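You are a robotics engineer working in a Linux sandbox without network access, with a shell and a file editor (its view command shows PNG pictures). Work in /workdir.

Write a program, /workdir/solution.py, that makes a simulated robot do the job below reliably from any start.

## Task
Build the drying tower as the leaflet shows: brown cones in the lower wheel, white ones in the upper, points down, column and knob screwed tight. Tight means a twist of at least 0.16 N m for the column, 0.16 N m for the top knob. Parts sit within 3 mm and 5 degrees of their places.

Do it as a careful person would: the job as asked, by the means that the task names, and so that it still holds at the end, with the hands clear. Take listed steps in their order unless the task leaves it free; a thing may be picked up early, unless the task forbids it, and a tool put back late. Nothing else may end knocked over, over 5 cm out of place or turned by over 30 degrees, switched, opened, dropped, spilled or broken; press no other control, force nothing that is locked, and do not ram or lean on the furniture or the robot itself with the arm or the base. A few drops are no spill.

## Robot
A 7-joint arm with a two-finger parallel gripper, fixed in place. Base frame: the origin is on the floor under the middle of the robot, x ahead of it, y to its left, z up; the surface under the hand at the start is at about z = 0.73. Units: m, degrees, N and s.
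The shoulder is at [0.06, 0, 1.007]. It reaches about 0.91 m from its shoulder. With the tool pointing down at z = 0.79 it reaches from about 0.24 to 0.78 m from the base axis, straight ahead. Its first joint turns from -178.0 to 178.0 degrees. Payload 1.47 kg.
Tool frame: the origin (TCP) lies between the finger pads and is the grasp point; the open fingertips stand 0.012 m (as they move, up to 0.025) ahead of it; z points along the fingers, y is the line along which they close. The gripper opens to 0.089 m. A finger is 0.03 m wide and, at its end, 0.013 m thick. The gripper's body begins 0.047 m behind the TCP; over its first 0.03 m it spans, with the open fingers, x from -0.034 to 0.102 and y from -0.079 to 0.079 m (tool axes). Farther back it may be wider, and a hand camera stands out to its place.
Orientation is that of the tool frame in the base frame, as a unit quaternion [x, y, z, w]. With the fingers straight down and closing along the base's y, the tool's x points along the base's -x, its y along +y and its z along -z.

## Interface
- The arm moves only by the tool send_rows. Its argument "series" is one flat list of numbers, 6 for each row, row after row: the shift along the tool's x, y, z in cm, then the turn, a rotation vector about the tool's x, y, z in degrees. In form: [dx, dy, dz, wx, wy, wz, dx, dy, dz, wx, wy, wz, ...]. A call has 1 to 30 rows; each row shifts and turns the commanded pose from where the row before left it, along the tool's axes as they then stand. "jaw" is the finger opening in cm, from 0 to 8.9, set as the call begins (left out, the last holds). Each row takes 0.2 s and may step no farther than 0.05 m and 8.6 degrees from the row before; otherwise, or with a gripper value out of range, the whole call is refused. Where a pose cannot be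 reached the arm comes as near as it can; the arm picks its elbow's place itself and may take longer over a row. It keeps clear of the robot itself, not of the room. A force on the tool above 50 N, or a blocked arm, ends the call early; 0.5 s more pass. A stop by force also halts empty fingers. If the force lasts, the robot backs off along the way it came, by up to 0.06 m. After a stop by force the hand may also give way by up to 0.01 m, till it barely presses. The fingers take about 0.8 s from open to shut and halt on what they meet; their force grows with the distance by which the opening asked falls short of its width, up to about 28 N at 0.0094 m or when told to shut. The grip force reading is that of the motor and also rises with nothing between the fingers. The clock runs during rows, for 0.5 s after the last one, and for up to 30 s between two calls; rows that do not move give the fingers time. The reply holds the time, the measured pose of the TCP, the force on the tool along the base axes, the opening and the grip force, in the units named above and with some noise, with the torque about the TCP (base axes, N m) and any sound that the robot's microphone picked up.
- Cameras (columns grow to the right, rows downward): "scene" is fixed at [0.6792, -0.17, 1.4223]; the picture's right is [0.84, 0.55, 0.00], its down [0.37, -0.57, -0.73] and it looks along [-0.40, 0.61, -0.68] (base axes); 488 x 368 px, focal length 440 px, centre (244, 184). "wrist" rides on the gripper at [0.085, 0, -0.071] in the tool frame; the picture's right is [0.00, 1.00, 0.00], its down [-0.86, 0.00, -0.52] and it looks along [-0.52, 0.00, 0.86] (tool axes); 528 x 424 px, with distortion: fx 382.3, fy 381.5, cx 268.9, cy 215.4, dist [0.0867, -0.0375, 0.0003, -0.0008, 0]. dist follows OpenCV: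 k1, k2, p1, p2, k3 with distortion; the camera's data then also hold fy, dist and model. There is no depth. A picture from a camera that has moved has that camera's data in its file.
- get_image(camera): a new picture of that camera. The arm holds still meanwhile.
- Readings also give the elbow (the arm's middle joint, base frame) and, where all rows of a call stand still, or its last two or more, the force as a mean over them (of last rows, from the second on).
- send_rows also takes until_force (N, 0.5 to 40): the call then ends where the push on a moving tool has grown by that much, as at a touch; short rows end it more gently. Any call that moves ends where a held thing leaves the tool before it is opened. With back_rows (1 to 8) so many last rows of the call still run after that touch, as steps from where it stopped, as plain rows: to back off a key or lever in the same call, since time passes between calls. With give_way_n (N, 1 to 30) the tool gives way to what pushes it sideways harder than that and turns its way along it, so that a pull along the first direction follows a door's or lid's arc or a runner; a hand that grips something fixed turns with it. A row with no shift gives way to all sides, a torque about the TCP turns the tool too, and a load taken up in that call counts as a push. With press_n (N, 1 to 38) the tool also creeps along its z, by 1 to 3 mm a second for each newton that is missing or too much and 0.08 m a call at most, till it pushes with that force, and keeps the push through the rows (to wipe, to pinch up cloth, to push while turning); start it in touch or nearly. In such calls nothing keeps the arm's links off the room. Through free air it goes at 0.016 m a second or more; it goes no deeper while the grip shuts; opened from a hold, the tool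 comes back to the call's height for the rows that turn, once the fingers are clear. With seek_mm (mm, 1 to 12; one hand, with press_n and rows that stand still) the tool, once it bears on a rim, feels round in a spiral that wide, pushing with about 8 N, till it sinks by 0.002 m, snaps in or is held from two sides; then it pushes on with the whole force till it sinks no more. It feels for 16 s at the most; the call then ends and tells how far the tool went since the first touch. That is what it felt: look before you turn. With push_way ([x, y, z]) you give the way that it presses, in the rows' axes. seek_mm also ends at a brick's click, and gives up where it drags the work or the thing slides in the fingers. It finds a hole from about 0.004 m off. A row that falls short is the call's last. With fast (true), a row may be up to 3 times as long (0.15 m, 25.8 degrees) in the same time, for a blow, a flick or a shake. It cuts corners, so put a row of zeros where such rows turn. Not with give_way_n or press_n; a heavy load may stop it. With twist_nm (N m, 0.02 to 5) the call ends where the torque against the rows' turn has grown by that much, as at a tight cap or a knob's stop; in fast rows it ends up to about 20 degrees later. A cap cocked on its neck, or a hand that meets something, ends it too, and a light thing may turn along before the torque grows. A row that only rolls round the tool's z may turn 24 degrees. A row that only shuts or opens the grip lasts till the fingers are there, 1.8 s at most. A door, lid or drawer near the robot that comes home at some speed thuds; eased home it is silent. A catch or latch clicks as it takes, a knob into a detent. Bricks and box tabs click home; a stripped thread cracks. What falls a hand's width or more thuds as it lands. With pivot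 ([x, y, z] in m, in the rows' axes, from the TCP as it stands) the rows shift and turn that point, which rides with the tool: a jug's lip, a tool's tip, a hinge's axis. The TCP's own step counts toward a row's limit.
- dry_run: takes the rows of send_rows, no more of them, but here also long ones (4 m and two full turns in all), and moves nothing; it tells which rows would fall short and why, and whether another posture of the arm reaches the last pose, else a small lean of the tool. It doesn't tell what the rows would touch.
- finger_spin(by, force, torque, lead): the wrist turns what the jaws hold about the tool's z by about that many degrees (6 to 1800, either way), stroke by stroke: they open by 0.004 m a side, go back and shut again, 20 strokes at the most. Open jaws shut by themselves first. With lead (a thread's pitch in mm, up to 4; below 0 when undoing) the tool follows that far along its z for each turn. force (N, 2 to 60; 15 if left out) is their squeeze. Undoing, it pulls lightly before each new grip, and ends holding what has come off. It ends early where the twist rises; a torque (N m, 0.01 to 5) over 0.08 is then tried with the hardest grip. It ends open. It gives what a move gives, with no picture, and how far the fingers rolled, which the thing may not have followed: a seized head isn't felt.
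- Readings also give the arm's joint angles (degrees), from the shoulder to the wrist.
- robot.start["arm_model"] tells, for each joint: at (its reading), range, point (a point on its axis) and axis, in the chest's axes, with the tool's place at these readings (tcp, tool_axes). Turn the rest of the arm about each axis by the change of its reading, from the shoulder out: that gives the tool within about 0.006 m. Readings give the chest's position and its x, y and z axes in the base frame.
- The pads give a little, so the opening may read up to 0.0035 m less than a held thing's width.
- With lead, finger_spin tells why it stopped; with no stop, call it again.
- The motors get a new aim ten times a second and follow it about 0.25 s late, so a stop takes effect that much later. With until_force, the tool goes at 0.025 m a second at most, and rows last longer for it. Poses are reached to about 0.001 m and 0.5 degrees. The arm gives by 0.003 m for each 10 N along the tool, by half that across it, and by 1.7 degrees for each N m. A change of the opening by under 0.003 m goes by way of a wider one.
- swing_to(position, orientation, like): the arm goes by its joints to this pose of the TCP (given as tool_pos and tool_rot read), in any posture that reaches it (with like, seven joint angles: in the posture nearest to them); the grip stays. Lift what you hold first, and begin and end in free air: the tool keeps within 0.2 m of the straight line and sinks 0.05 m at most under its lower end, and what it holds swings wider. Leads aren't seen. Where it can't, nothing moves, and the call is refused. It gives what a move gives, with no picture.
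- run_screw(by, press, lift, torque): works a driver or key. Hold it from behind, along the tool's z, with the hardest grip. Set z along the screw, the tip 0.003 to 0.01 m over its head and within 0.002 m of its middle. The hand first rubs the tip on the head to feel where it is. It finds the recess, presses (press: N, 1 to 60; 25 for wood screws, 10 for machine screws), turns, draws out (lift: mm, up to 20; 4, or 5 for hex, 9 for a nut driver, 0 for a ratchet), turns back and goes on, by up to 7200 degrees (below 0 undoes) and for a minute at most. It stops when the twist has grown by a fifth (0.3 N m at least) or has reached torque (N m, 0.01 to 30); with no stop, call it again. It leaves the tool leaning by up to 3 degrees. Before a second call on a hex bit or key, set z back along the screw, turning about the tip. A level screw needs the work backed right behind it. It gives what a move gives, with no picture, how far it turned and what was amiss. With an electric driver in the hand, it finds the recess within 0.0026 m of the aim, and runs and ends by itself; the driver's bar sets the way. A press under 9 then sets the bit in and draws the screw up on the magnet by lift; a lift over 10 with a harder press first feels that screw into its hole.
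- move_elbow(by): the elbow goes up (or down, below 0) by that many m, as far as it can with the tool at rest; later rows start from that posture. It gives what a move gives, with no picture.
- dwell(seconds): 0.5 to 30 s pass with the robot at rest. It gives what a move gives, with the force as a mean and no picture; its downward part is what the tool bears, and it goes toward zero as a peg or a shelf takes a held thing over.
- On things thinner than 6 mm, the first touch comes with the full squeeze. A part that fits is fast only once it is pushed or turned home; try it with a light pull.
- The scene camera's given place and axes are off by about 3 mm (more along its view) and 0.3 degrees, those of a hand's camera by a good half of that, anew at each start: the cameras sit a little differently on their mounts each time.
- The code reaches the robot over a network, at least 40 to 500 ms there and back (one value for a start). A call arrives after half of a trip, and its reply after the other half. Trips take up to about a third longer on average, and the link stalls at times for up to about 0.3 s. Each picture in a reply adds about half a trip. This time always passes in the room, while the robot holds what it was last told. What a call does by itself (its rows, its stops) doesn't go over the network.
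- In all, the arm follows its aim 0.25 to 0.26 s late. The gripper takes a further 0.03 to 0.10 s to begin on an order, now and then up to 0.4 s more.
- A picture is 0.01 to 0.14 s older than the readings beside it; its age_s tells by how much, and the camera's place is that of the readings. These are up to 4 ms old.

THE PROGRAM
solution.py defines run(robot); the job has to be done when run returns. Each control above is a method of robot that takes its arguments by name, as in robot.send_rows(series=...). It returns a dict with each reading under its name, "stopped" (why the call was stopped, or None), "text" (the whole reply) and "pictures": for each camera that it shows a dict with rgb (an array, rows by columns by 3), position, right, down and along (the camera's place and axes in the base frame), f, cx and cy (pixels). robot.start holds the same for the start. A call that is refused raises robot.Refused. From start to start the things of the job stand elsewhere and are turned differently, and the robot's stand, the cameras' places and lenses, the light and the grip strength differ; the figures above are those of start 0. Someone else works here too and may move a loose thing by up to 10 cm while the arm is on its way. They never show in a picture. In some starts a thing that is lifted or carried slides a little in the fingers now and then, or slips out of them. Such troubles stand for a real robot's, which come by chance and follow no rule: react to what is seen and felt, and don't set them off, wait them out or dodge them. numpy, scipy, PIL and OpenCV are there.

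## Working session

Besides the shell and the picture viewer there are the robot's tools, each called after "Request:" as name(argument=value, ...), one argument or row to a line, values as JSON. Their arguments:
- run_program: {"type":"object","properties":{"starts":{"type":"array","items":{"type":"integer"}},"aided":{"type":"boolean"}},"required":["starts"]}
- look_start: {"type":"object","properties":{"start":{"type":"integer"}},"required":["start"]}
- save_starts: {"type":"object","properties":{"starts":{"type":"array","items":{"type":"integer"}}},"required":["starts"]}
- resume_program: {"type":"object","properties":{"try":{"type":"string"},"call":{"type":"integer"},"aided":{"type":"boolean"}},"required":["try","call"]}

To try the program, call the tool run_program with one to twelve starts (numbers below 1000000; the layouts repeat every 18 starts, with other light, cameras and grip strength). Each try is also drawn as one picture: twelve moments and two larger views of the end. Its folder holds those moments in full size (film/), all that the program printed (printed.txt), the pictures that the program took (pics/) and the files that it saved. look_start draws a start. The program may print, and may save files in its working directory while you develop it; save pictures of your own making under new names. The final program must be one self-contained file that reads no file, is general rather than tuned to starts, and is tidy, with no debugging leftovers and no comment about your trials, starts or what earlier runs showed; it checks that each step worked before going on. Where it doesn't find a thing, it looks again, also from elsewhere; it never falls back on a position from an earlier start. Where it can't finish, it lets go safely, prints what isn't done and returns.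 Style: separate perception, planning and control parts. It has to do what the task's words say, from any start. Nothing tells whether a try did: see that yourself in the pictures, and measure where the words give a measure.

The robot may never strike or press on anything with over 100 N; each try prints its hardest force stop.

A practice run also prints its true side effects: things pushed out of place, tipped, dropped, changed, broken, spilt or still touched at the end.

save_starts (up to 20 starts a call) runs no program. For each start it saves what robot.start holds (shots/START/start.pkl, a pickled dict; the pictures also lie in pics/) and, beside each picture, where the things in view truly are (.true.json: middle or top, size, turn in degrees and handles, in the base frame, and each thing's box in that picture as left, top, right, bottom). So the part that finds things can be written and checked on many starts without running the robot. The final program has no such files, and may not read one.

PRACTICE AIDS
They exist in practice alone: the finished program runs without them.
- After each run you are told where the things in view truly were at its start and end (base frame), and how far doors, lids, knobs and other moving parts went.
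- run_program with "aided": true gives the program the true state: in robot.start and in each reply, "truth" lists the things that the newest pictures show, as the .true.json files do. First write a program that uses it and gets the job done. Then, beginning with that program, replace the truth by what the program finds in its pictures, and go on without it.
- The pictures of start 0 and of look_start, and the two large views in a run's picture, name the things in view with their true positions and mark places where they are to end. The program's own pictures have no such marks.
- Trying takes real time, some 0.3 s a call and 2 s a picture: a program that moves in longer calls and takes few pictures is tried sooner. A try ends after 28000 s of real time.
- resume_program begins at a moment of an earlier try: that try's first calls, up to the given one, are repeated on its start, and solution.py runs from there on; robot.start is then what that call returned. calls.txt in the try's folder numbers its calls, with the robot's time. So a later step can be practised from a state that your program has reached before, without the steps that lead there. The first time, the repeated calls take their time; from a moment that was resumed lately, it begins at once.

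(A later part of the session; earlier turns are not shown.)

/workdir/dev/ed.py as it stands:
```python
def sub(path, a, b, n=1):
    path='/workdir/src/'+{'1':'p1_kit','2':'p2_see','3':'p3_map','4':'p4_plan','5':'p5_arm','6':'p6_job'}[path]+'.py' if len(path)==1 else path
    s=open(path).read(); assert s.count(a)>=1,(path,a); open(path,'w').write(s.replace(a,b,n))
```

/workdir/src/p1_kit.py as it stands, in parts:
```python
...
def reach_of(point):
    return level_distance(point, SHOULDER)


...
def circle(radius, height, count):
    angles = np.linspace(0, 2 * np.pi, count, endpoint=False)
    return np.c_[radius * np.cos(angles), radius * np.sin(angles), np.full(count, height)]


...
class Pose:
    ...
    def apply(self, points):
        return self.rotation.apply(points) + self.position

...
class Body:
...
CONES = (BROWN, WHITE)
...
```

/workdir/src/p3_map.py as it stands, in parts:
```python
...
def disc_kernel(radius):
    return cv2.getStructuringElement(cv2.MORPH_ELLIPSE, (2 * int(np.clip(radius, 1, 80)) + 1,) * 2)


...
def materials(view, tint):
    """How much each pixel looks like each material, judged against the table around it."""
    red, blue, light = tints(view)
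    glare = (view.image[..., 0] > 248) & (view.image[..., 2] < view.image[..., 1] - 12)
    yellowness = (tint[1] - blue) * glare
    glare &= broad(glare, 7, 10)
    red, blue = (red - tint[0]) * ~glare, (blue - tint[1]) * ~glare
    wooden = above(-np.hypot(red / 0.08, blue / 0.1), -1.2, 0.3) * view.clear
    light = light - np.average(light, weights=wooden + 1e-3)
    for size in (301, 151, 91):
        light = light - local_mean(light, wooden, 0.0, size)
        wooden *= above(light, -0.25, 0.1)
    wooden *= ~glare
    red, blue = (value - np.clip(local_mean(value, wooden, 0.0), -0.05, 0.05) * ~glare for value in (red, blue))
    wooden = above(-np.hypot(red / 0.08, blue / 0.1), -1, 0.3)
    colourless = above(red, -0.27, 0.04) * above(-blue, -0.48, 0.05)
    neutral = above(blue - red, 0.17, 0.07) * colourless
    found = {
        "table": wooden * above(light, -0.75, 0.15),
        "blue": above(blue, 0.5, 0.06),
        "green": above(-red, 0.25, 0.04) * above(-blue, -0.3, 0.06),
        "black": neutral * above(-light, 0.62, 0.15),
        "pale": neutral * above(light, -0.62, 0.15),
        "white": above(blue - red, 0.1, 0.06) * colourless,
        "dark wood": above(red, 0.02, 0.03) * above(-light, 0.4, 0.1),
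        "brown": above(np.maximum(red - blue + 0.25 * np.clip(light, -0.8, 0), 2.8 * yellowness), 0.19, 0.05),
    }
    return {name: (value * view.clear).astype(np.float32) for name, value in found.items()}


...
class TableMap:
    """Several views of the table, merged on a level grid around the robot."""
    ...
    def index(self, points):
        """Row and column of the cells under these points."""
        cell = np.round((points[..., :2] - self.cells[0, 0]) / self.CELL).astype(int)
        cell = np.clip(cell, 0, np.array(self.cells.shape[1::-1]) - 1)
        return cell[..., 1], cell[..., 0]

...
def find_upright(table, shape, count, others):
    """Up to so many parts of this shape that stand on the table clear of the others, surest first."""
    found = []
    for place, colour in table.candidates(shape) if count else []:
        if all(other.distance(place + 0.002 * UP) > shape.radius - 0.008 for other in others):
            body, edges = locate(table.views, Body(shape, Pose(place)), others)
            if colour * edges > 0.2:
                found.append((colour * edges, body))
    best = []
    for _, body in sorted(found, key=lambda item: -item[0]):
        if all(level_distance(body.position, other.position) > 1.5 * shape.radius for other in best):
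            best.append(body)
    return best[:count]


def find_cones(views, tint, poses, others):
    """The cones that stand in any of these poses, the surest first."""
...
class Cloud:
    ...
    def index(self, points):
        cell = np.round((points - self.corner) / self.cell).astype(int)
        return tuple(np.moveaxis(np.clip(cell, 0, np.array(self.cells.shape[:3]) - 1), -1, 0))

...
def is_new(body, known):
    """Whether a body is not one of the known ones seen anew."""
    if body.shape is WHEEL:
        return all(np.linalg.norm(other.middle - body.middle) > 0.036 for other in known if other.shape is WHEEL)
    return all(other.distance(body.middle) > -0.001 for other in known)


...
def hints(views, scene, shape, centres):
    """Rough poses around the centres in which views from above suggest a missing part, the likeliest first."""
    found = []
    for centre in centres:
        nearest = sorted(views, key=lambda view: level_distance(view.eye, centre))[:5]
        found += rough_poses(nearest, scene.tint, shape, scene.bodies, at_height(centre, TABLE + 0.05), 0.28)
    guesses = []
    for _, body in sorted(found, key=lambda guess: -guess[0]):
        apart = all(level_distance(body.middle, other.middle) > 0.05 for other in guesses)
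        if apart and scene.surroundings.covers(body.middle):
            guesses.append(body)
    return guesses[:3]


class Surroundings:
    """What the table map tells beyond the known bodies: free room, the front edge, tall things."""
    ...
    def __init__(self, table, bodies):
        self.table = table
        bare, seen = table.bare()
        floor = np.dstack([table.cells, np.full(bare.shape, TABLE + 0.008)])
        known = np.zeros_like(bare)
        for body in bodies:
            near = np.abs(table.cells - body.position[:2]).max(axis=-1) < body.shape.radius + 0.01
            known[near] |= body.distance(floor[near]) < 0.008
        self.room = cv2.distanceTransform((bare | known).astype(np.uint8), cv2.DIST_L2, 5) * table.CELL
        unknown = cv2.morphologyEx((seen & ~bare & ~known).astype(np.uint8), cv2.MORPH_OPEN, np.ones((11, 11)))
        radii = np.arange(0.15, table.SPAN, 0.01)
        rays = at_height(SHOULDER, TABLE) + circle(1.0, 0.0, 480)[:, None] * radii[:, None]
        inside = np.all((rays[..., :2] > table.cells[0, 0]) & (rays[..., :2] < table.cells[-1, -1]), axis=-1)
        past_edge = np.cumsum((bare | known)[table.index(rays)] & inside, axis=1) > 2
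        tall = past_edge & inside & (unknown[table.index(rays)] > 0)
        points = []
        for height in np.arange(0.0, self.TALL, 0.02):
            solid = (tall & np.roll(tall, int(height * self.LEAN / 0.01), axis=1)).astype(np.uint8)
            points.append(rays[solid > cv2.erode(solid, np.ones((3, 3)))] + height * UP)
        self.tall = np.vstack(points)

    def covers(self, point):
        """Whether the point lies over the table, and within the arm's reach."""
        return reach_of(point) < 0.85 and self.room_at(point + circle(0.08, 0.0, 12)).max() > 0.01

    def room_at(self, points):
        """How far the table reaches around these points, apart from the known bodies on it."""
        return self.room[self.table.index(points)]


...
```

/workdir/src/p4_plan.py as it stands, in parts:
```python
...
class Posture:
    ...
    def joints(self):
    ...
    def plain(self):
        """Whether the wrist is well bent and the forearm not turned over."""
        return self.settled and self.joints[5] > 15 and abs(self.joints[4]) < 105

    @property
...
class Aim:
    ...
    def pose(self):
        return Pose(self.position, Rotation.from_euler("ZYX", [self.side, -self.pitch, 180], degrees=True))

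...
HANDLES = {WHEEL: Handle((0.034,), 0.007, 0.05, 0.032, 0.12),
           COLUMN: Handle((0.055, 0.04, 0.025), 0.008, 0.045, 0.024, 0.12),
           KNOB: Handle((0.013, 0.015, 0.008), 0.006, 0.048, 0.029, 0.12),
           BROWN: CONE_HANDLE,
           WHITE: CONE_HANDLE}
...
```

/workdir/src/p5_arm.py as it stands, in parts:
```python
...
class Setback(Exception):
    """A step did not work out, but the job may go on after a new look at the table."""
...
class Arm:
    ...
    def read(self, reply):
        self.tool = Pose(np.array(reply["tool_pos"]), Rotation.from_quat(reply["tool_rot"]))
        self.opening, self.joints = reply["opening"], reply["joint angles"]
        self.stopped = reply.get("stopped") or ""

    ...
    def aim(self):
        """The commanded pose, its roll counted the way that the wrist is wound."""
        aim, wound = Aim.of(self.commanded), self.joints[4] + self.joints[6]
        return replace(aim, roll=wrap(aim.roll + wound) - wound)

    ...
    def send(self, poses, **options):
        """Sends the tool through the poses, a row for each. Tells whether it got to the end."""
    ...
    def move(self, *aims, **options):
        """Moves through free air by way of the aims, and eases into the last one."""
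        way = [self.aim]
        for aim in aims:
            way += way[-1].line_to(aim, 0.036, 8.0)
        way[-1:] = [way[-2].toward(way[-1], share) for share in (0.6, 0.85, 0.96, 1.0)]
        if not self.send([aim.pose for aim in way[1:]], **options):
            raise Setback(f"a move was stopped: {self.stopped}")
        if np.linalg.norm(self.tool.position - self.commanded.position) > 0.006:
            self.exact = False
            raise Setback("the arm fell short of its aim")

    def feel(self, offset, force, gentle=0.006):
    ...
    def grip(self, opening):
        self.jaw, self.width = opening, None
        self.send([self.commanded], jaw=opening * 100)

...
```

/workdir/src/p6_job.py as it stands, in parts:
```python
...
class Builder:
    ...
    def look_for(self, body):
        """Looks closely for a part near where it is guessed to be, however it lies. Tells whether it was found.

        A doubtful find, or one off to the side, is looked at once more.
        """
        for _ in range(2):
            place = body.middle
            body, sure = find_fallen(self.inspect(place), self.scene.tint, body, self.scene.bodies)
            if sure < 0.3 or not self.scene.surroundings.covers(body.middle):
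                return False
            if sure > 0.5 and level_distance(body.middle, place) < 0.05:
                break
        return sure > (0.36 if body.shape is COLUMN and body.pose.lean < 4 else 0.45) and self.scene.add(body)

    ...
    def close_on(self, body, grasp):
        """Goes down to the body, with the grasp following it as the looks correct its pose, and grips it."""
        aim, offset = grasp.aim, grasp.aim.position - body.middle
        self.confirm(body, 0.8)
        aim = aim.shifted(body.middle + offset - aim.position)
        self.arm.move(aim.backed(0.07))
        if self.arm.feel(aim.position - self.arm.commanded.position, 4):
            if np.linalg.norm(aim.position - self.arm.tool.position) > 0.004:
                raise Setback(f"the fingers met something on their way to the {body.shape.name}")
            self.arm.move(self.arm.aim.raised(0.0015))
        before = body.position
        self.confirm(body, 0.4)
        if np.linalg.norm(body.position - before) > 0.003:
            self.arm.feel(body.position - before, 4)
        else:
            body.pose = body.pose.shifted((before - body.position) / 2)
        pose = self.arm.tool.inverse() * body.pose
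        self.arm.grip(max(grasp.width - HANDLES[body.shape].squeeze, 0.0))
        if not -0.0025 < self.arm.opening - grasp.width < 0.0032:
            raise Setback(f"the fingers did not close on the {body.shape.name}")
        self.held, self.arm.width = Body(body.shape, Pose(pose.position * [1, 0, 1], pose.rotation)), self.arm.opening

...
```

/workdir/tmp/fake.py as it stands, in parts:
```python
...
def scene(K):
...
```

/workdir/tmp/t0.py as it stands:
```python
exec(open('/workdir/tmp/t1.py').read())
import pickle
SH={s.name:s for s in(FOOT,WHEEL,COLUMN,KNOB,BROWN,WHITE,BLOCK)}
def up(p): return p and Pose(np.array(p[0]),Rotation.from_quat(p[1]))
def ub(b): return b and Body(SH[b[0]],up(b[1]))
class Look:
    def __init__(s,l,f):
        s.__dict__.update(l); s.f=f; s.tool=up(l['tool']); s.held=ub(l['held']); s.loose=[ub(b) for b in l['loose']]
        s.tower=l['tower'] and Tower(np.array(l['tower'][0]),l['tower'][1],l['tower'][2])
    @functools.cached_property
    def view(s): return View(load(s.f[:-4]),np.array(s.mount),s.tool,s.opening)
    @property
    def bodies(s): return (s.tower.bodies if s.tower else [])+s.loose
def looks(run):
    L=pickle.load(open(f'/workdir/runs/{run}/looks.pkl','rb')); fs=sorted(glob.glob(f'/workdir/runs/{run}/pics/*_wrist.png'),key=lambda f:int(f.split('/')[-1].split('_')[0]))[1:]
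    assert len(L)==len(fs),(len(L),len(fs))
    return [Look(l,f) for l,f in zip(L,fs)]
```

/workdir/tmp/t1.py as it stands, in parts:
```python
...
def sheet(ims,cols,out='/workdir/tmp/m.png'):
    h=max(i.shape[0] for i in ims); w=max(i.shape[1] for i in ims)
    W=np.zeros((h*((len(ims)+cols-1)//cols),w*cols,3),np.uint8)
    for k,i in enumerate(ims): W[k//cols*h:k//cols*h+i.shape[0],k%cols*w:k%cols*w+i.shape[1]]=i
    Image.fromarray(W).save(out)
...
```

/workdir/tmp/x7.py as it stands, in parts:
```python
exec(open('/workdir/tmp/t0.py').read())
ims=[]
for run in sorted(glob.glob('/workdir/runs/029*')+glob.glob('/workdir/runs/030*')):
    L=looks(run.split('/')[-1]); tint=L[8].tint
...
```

View /workdir/tmp/m.png

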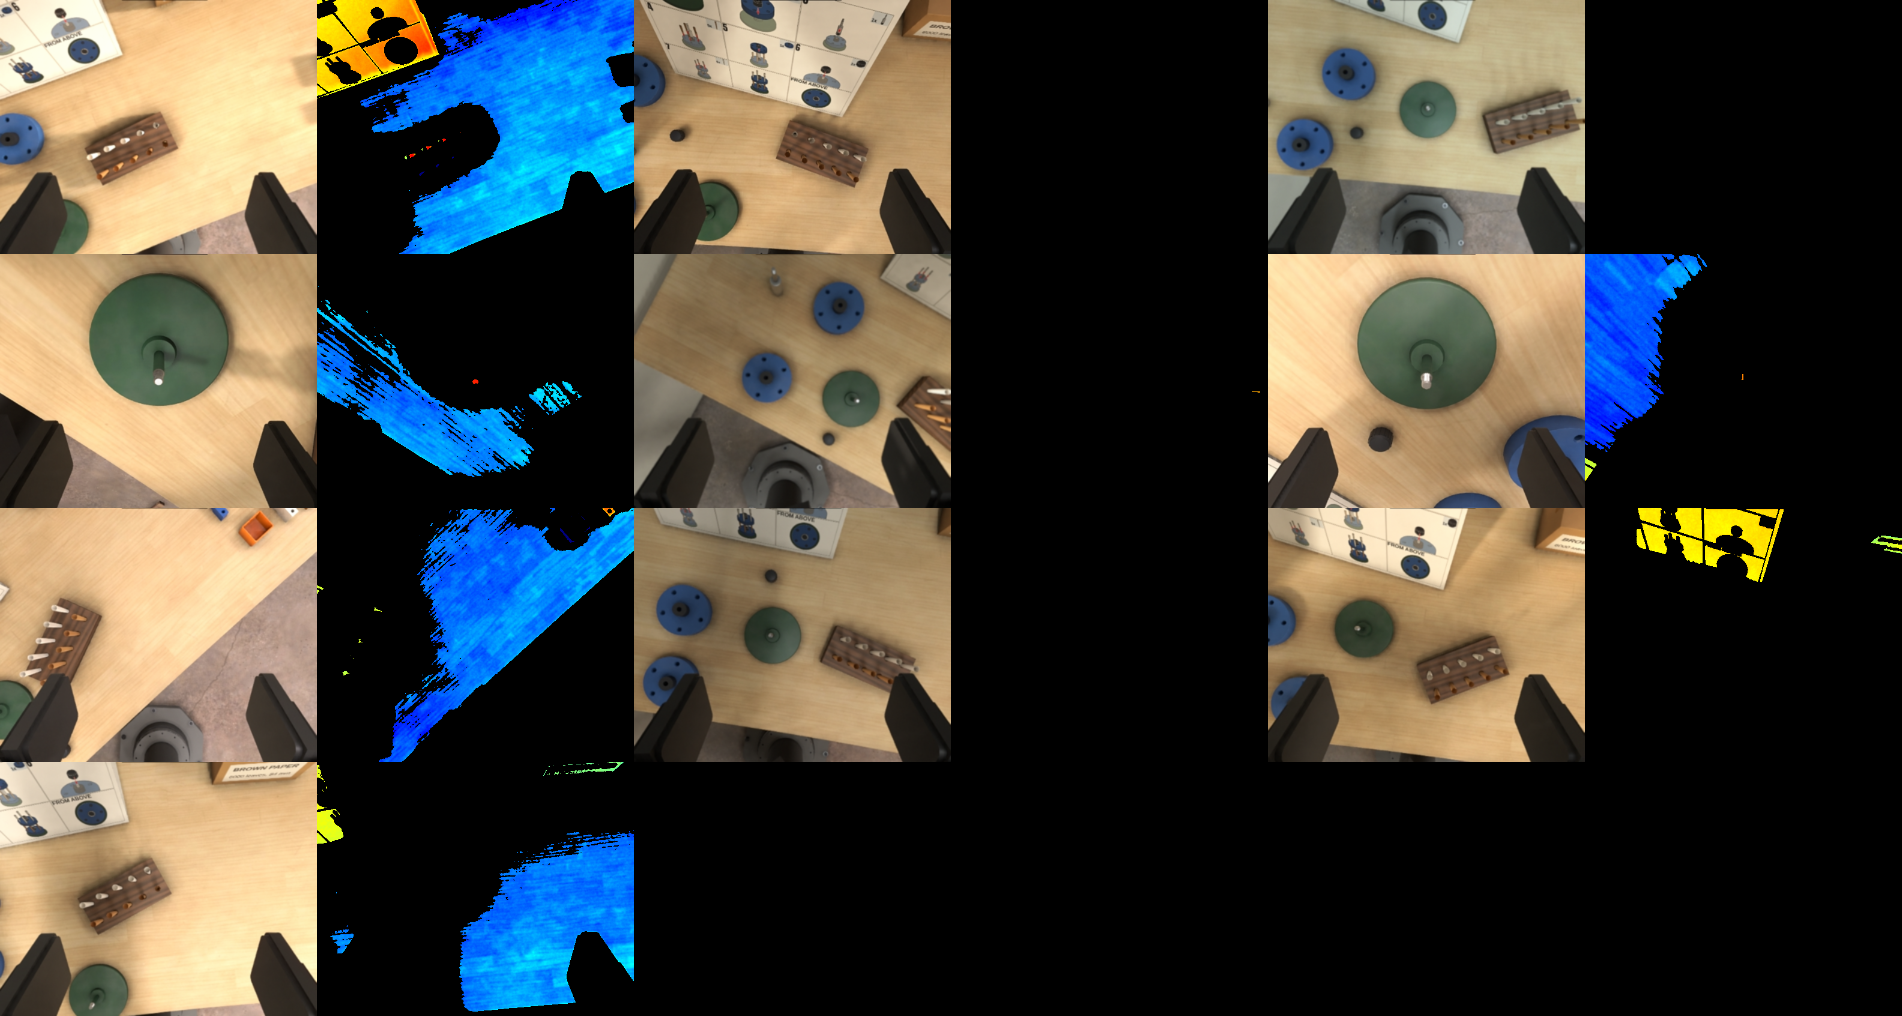

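```bash
cd /workdir; python - <<'E'
exec(open('/workdir/dev/ed.py').read())
sub('3','''    glare = (view.image[..., 0] > 248) & (view.image[..., 2] < view.image[..., 1] - 12)
''','''    glare = (view.image[..., 0] > 248) & (blue < tint[1] + 0.14)
''')
sub('3','''        radii = np.arange(0.15, table.SPAN, 0.01)
''','''        self.foreign = cv2.dilate(unknown, disc_kernel(2)) > 0
        radii = np.arange(0.15, table.SPAN, 0.01)
''')
sub('3','''    def covers(self, point):
        """Whether the point lies over the table, and within the arm's reach."""
        return reach_of(point) < 0.85 and self.room_at(point + circle(0.08, 0.0, 12)).max() > 0.01
''','''    def admits(self, body):
        """Whether a body lies over the table within the arm's reach, and is not just the edge of something else."""
        edge = body.shape in CONES and self.foreign[self.table.index(body.middle)]
        return reach_of(body.middle) < 0.85 and self.room_at(body.middle + circle(0.08, 0.0, 12)).max() > 0.01 and not edge
''')
sub('3','scene.surroundings.covers(body.middle)','scene.surroundings.admits(body)')
sub('6','self.scene.surroundings.covers(body.middle)','self.scene.surroundings.admits(body)')
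sub('4','''        """Whether the wrist is well bent and the forearm not turned over."""
        return self.settled and self.joints[5] > 15 and abs(self.joints[4]) < 105
''','''        """Whether the elbow is not folded up, the forearm not turned over and the wrist well bent."""
        return self.settled and self.joints[3] < 152 and abs(self.joints[4]) < 105 and self.joints[5] > 15
''')
sub('5','''        """Moves through free air by way of the aims, and eases into the last one."""
''','''        """Moves through free air by way of the aims, and eases into the last one. Where it falls short, it goes back."""
''')
sub('5','''            self.exact = False
            raise Setback("the arm fell short of its aim")
''','''            self.send([aim.pose for aim in way[-2::-1]])
            self.exact = False
            raise Setback("the arm fell short of its aim")
''')
sub('6','''        self.arm.grip(max(grasp.width - HANDLES[body.shape].squeeze, 0.0))
        if not -0.0025 < self.arm.opening - grasp.width < 0.0032:
''','''        self.arm.grip(max(grasp.width - HANDLES[body.shape].squeeze, 0.0))
        if not max(grasp.width - 0.0045, self.arm.jaw + 0.001) < self.arm.opening < grasp.width + 0.0032:
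''')
E
cat > tmp/x8.py <<'E'
exec(open('/workdir/tmp/t0.py').read())
ims=[]
for run in sorted(glob.glob('/workdir/runs/029*')+glob.glob('/workdir/runs/030*')):
    L=looks(run.split('/')[-1]); l=L[8]; V=[x for x in L[:8] if x.tag[-1]=='survey']
    for x in V: x.mount=l.mount
    S=Surroundings(TableMap([x.view for x in V],l.tint),l.bodies)
    im=np.dstack([S.foreign*200,np.clip(S.room*3000,0,200),S.room*0]).astype(np.uint8)
    im[S.table.index(S.tall)]=(255,255,255)
    for b in l.bodies: im[S.table.index(b.pose.apply(b.shape.skin))]=(0,100,255)
    ims.append(im[::-1])
sheet(ims,4)
E
python tmp/x8.py
```

```text
(no output)
```

View /workdir/tmp/m.png

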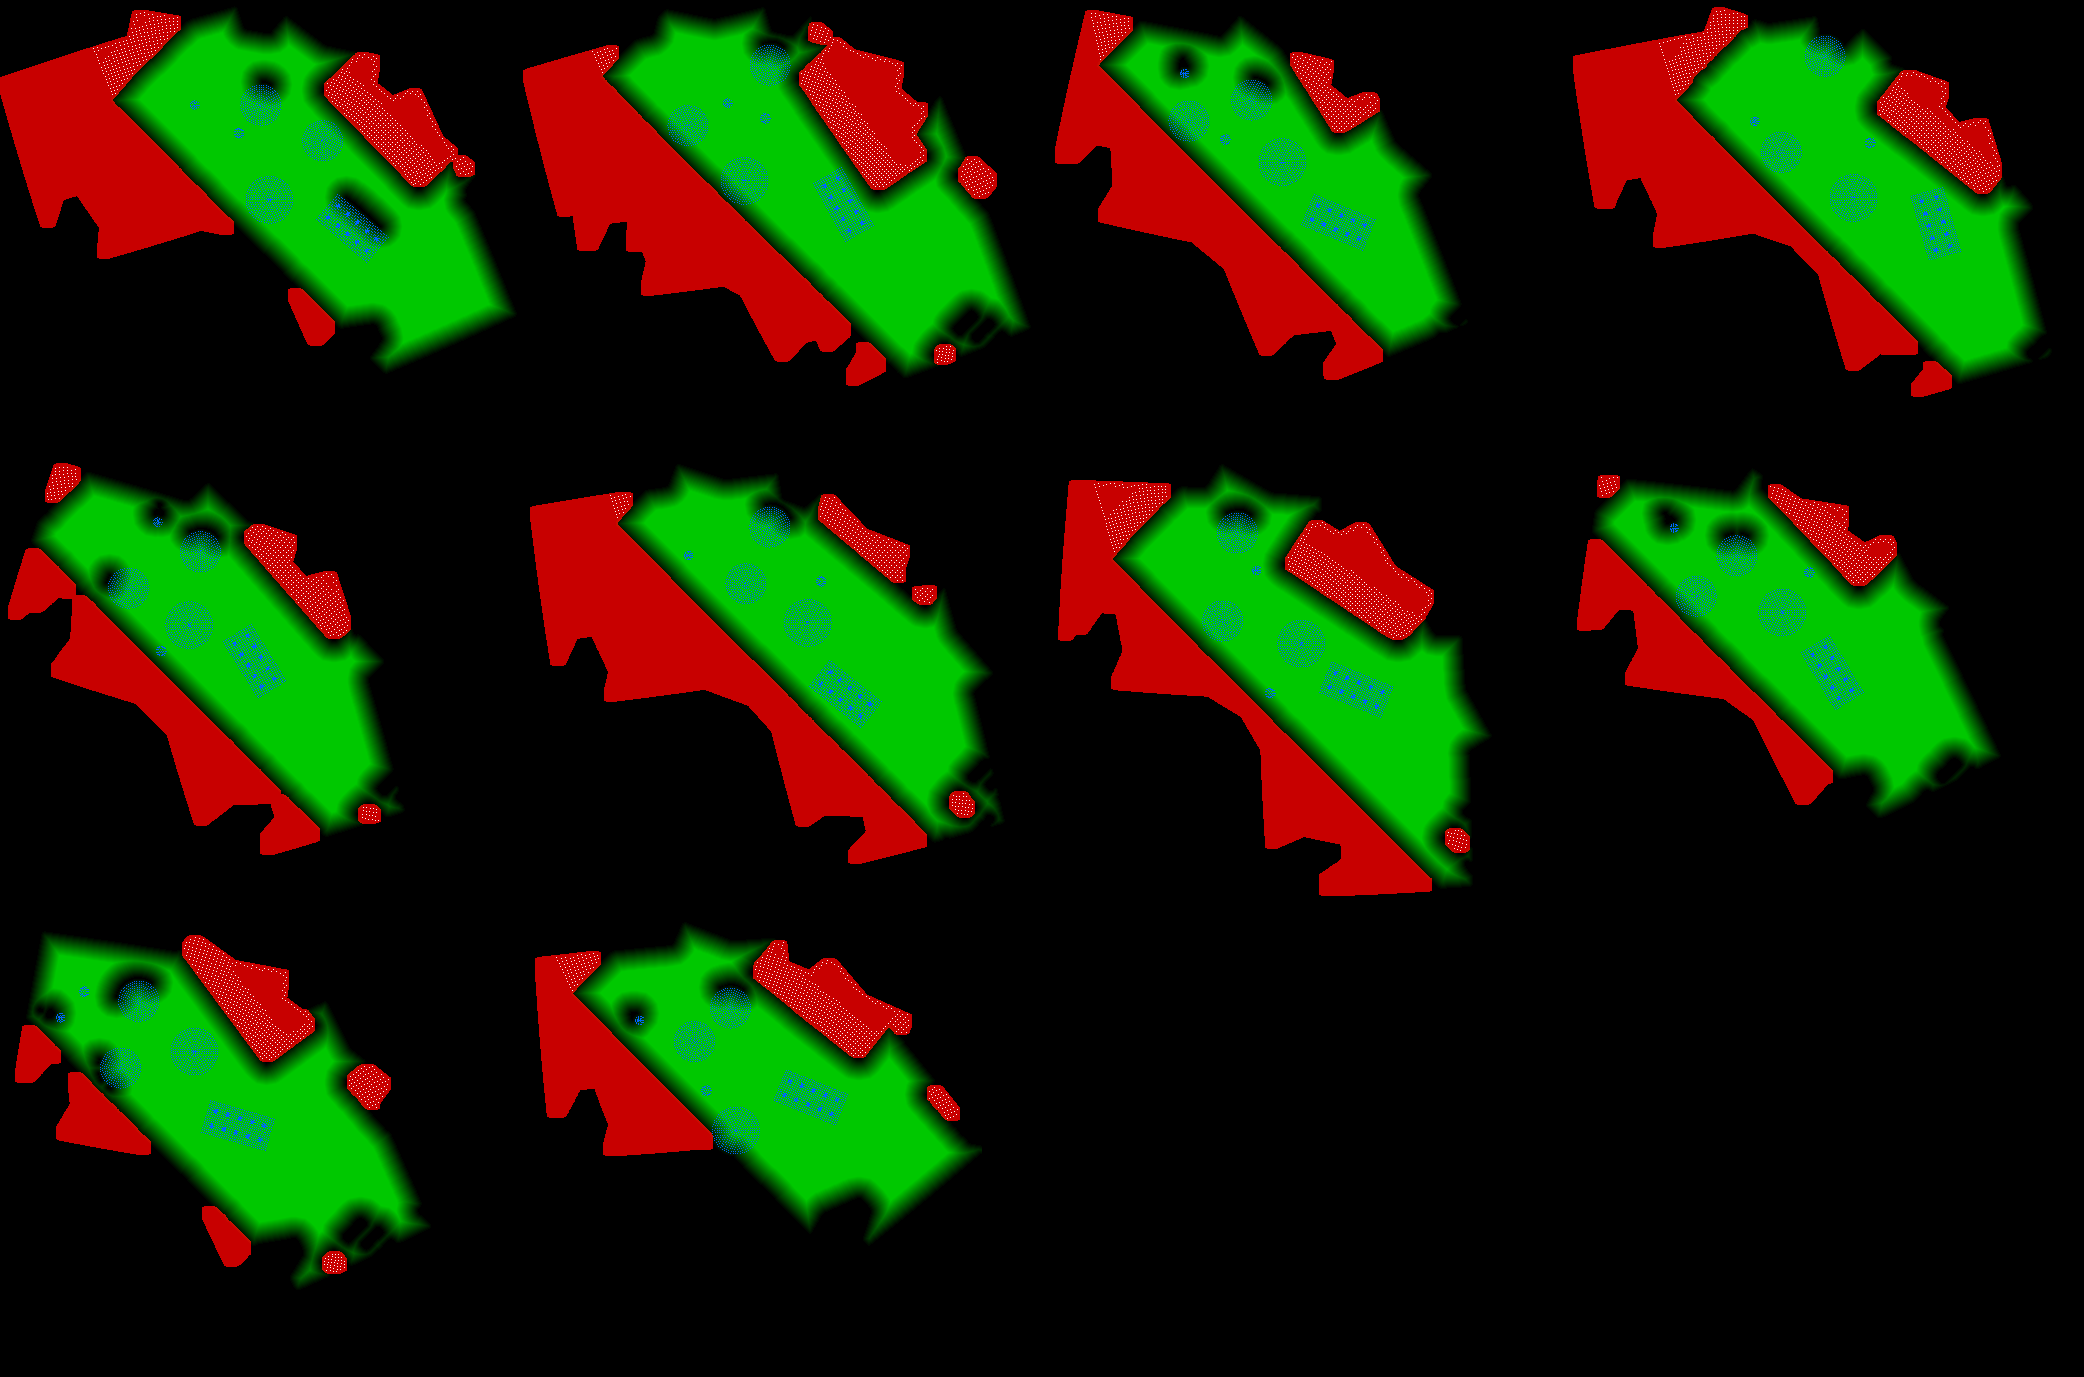

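```bash
cd /workdir; python - <<'E'
exec(open('/workdir/dev/ed.py').read())
sub('3','''    found = []
    for centre in centres:
''','''    slots = [slot for slot in scene.slots if shape in CONES and is_new(Body(shape, slot), scene.bodies)]
    found = [(1.0, cone) for cone in find_cones(views, scene.tint, slots, scene.bodies) if cone.shape is shape]
    for centre in centres:
''')
E
(python tmp/x2.py 030_start37 030_start38 > tmp/a.txt 2>&1 &) ; python tmp/x2.py 030_start41 030_start43; sleep 20; cat tmp/a.txt
```

```text
030_start41 186 wheel 5s TRUE sure 0.85 err [-1.1  0.2  0. ] lean 0/0
030_start41 245 wheel 5s TRUE sure 0.85 err [-0.2  0.5  0. ] lean 0/0
030_start41 314 knob 7s none sure 0.20 at [280.3 547.6 898.6] lean 94
030_start41 325 knob 9s TRUE sure 0.77 err [-0.5 -0.1  0.1] lean 0/0
030_start41 429 white cone 11s TRUE sure 0.81 err [-0.6 -0.2  0. ] lean 0/0
030_start41 506 white cone 7s none sure 0.35 at [442.8 717.9 805.9] lean 147
030_start41 567 white cone 7s none sure 0.29 at [333.2 737.4 771. ] lean 157
030_start41 612 white cone 6s none sure 0.29 at [411.7 628.5 786.2] lean 4
030_start41 665 white cone 6s none sure 0.28 at [422.3 623.5 772.4] lean 174
030_start43 167 brown cone 10s TRUE sure 0.86 err [-1.3  0.2  0. ] lean 0/0
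030_start43 278 white cone 5s TRUE sure 0.69 err [-1. -0.  0.] lean 0/0
030_start43 327 white cone 7s none sure 0.27 at [131.7 287.1 783.3] lean 0
030_start43 348 white cone 9s TRUE sure 0.65 err [ -4.6 -10.9  -0.1] lean 88/88
030_start43 384 white cone 8s TRUE sure 0.67 err [-0.8 -0.7  0.6] lean 88/88
030_start37 132 brown cone 12s TRUE sure 0.91 err [-0.3 -0.5  0. ] lean 0/0
030_start37 243 knob 14s TRUE sure 0.83 err [-0.7 -1.   0.1] lean 0/0
030_start37 385 white cone 12s none sure 0.35 at [536.3 530.7 777.4] lean 157
030_start37 431 white cone 11s TRUE sure 0.76 err [-1.  -0.5 -0.3] lean 88/88
030_start37 467 white cone 5s none sure 0.23 at [584.4 477.  772. ] lean 180
030_start37 516 white cone 6s none sure 0.11 at [389.2 616.9 772. ] lean 0
030_start37 555 white cone 5s none sure 0.12 at [403.1 675.  783. ] lean 176
030_start37 576 white cone 7s none sure 0.34 at [526.8 533.9 776.2] lean 6
030_start37 609 white cone 9s none sure 0.34 at [517.2 540.  758.3] lean 124
030_start38 64 column 23s TRUE sure 0.57 err [0.5 0.3 0.3] lean 0/0
030_start38 124 brown cone 8s TRUE sure 0.86 err [0.5 0.7 0. ] lean 0/0
```

```bash
cd /workdir && ls && wc -l src/*.py && cat build.sh && cat dev/short.sh && cat dev/debug.py
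```

```text
build.sh
dev
dev.log
pics
runs
shots
solution.py
src
start0
tmp
   347 src/p1_kit.py
   190 src/p2_see.py
   616 src/p3_map.py
   507 src/p4_plan.py
   130 src/p5_arm.py
   399 src/p6_job.py
  2189 total
#!/bin/bash
cd /workdir; cat src/p[1-9]*.py "$@" > solution.py; python -c "import ast;ast.parse(open('/workdir/solution.py').read())"
#!/bin/bash
# events of a run: setbacks with a little context
for d in /workdir/runs/$1*; do echo "== $(basename $d)"; grep -E "SETBACK|fallen|hints|NOT IN|set_down|lay_down|MOVED|high=(1[2-9]|[2-9][0-9])|END|Traceback|DROP|out of reach|LANDED|lean [1-9][0-9]+ r=" $d/dev.log | sed -E "s/ J=[^]]*]$//; s/ t=[0-9.]+ cpu=[0-9]+//" | cut -c1-230; done


# ---- development harness ----
import pickle, time, traceback, sys
np.set_printoptions(precision=1, suppress=True, linewidth=200)
LOGF = open('dev.log', 'w')
def log(*a):
    print(*a, file=LOGF); LOGF.flush()
def pk(p): return None if p is None else (p.position.tolist(), p.rotation.as_quat().tolist())
def bk(b): return None if b is None else (b.shape.name, pk(b.pose))
class Spy:
    def __init__(s, robot):
        s.r = robot; s.start = robot.start; s.Refused = robot.Refused; s.truth = robot.start.get('truth'); s.n = 0; s.t = 0; s.last = robot.start
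    def __getattr__(s, name):
        def f(**k):
            s.n += 1
            r = getattr(s.r, name)(**k)
            if r.get('truth'): s.truth = r['truth']
            if 'time_s' in r: s.t = r['time_s']; s.last = r
            if name not in ('get_image', 'dry_run', 'move_elbow') and ((r.get('stopped') and 'changed by as much' not in r['stopped']) or 'heard' in r['text'] or 'out of reach' in r['text'] or name == 'finger_spin' or 'press_n' in k):
                extra = [l for l in r['text'].split('\n')[11:] if not l.startswith(('joints allow', 'chest'))]
                log(f'    #{s.n} {name} p={r["tool_pos"]} F={r["force"]} o={r["opening"]} J={np.round(r["joint angles"]).astype(int).tolist()}', str(extra)[:(150 if 'seek_mm' not in k else 190)])
            return r
        return f
NAMES = {'foot': 'tower foot', 'wheel': 'cone wheel', 'knob': 'top knob'}
def truth_err(body):
    if body is None: return ''
    T = [t for t in (SPY.truth or []) if t['name'] == NAMES.get(body.shape.name, body.shape.name)]
    if not T: return ''
    c = body.point(body.shape.height / 2); t = min(T, key=lambda t: np.linalg.norm(np.array(t['centre']) - c))
    s = f"err {(c - t['centre']) * 1e3} lean {body.pose.lean:.1f}/{t['tilt']}"
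    if body.shape is WHEEL: s += f" yaw {wrap(body.pose.yaw - t['yaw'], 72):.1f}"
    return s
def wrap_fn(name, after):
    f = globals()[name]
    def g(*a, **k):
        r = f(*a, **k); after(r, *a); return r
    globals()[name] = g
def where(p): return f'({reach_of(p):.2f}@{azimuth(p):.0f} z{(p[2] - TABLE) * 1e3:.0f})'
def brief(x):
    if isinstance(x, Grasp): x = x.aim
    if isinstance(x, Aim): return f'r={reach_of(x.position):.3f} roll={x.roll:.0f} pitch={x.pitch:.0f}'
    if isinstance(x, Body): return f'{x.shape.name}{where(x.middle)} lean {x.pose.lean:.0f}'
    if isinstance(x, Step): return x.shape.name
    if isinstance(x, Turned): return x.name
    if isinstance(x, np.ndarray): return where(x)
    if isinstance(x, (tuple, list)) and x and isinstance(x[0], Seat): return f'{len(x)} seats lean {x[0].pose.lean:.0f}'
    return ''
LOOKS = []
def run(robot):
    global SPY
    SPY = Spy(robot); B = Builder(SPY); quiet = [0]
    look = Arm.look
    def look2(s):
        v = look(s)
        T = B.scene.tower
        LOOKS.append(dict(n=SPY.n, tag=[f.name for f in traceback.extract_stack()[:-1] if f.name in Builder.__dict__][-3:], tool=pk(s.tool), opening=s.opening, mount=s.mount.tolist(), truth=SPY.truth,
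                          held=bk(B.held), loose=[bk(b) for b in B.scene.loose], tower=T and (T.position.tolist(), T.holes, T.yaws), tint=B.scene.tint))
        pickle.dump(LOOKS, open('looks.pkl', 'wb'))
        return v
    Arm.look = look2
    def traced(name):
        f = getattr(Builder, name)
        def g(s, *a, **k):
            log(f'#{SPY.n} t={SPY.t} cpu={time.process_time():.0f} {name} {" ".join(map(brief, a))} J={np.round(s.arm.joints).astype(int).tolist()}')
            return f(s, *a, **k)
        setattr(Builder, name, g)
    for n in ('survey', 'calibrate', 'take', 'mount', 'set_down', 'lay_down', 'screw', 'look_for', 'final_check', 'recover', 'withdraw'): traced(n)
    sv = Scene.survey
    def sv2(s, views, untouched):
        quiet[0] += 1; r = sv(s, views, untouched); quiet[0] -= 1
        log('  surveyed', r, len(views), ' '.join(f'{b.shape.name[:5]}{where(b.position)}' + (f'lean{b.pose.lean:.0f}' if b.pose.lean > 1 else '') for b in s.loose + s.bodies[:1] if b.shape not in CONES or b.pose.lean > 1), 'missing', [m.name for m in s.missing]); return r
    Scene.survey = sv2
    wrap_fn('locate', lambda r, views, body, *a: quiet[0] or log(f'  locate {body.shape.name} share {r[1]:.2f} moved {(r[0].position - body.position) * 1e3} {wrap(r[0].pose.yaw - body.pose.yaw, 72):.1f}', truth_err(r[0])))
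    wrap_fn('held_pose', lambda r, view, held, *a: log(f'  held {held.shape.name} at {r.position * 1e3} ' + ('same' if np.allclose(r.position, held.position) else f'MOVED {(r.position - held.position) * 1e3} turn {(r.pose.rotation * held.pose.rotation.inv()).as_rotvec(degrees=True)}') + f' o={SPY.last["opening"]}', truth_err(Body(held.shape, view.tool * r.pose))))
    wrap_fn('seated_pose', lambda r, views, body, *a: log(f'  seated {body.shape.name} share {r[1]:.2f} dz {(r[0].position - body.position)[2] * 1e3:.1f} lean {r[0].pose.lean:.1f}', truth_err(body)))
    wrap_fn('follow_tower', lambda r, views, t, *a: quiet[0] or log(f'  tower share {r[1]:.2f} moved {(r[0].position - t.position) * 1e3} {np.subtract(r[0].yaws, t.yaws)}', truth_err(r[0].disc)))
    wrap_fn('find_fallen', lambda r, *a: log(f'  fallen {brief(r[0])} share {r[1]:.2f}', truth_err(r[0])))
    wrap_fn('hints', lambda r, *a: log(f'  hints cpu={time.process_time():.0f}', ' '.join(map(brief, r))))
    wrap_fn('in_place', lambda r, *a: r or log('  NOT IN PLACE'))
    low = Builder.lower
    def low2(s, *a, **k):
        r = low(s, *a, **k); log(f'  lowered high={r * 1e3:.1f} {brief(s.arm.aim)} off {(s.arm.tool.position - s.arm.commanded.position) * 1e3}'); return r
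    Builder.lower = low2
    init = Setback.__init__
    def init2(s, *a): log(f'#{SPY.n} !!! SETBACK', *a); init(s, *a)
    Setback.__init__ = init2
    if 'sabotage' in globals(): sabotage(B)
    try:
        r = B.build(); B.withdraw(); print('RESULT', r or 'built')
    except Exception:
        log(traceback.format_exc()); print('CRASH', traceback.format_exc()[-300:])
    log(f'END #{SPY.n} t={SPY.t} done={B.scene.tower and B.scene.tower.done} cpu={time.process_time():.0f}')
```

```bash
cd /workdir && ./build.sh dev/debug.py && wc -l solution.py && df -h . | tail -1 && du -sh runs
```

```text
2282 solution.py
/dev/vda        252G  1.9G   80G   3% /
445M	runs
```

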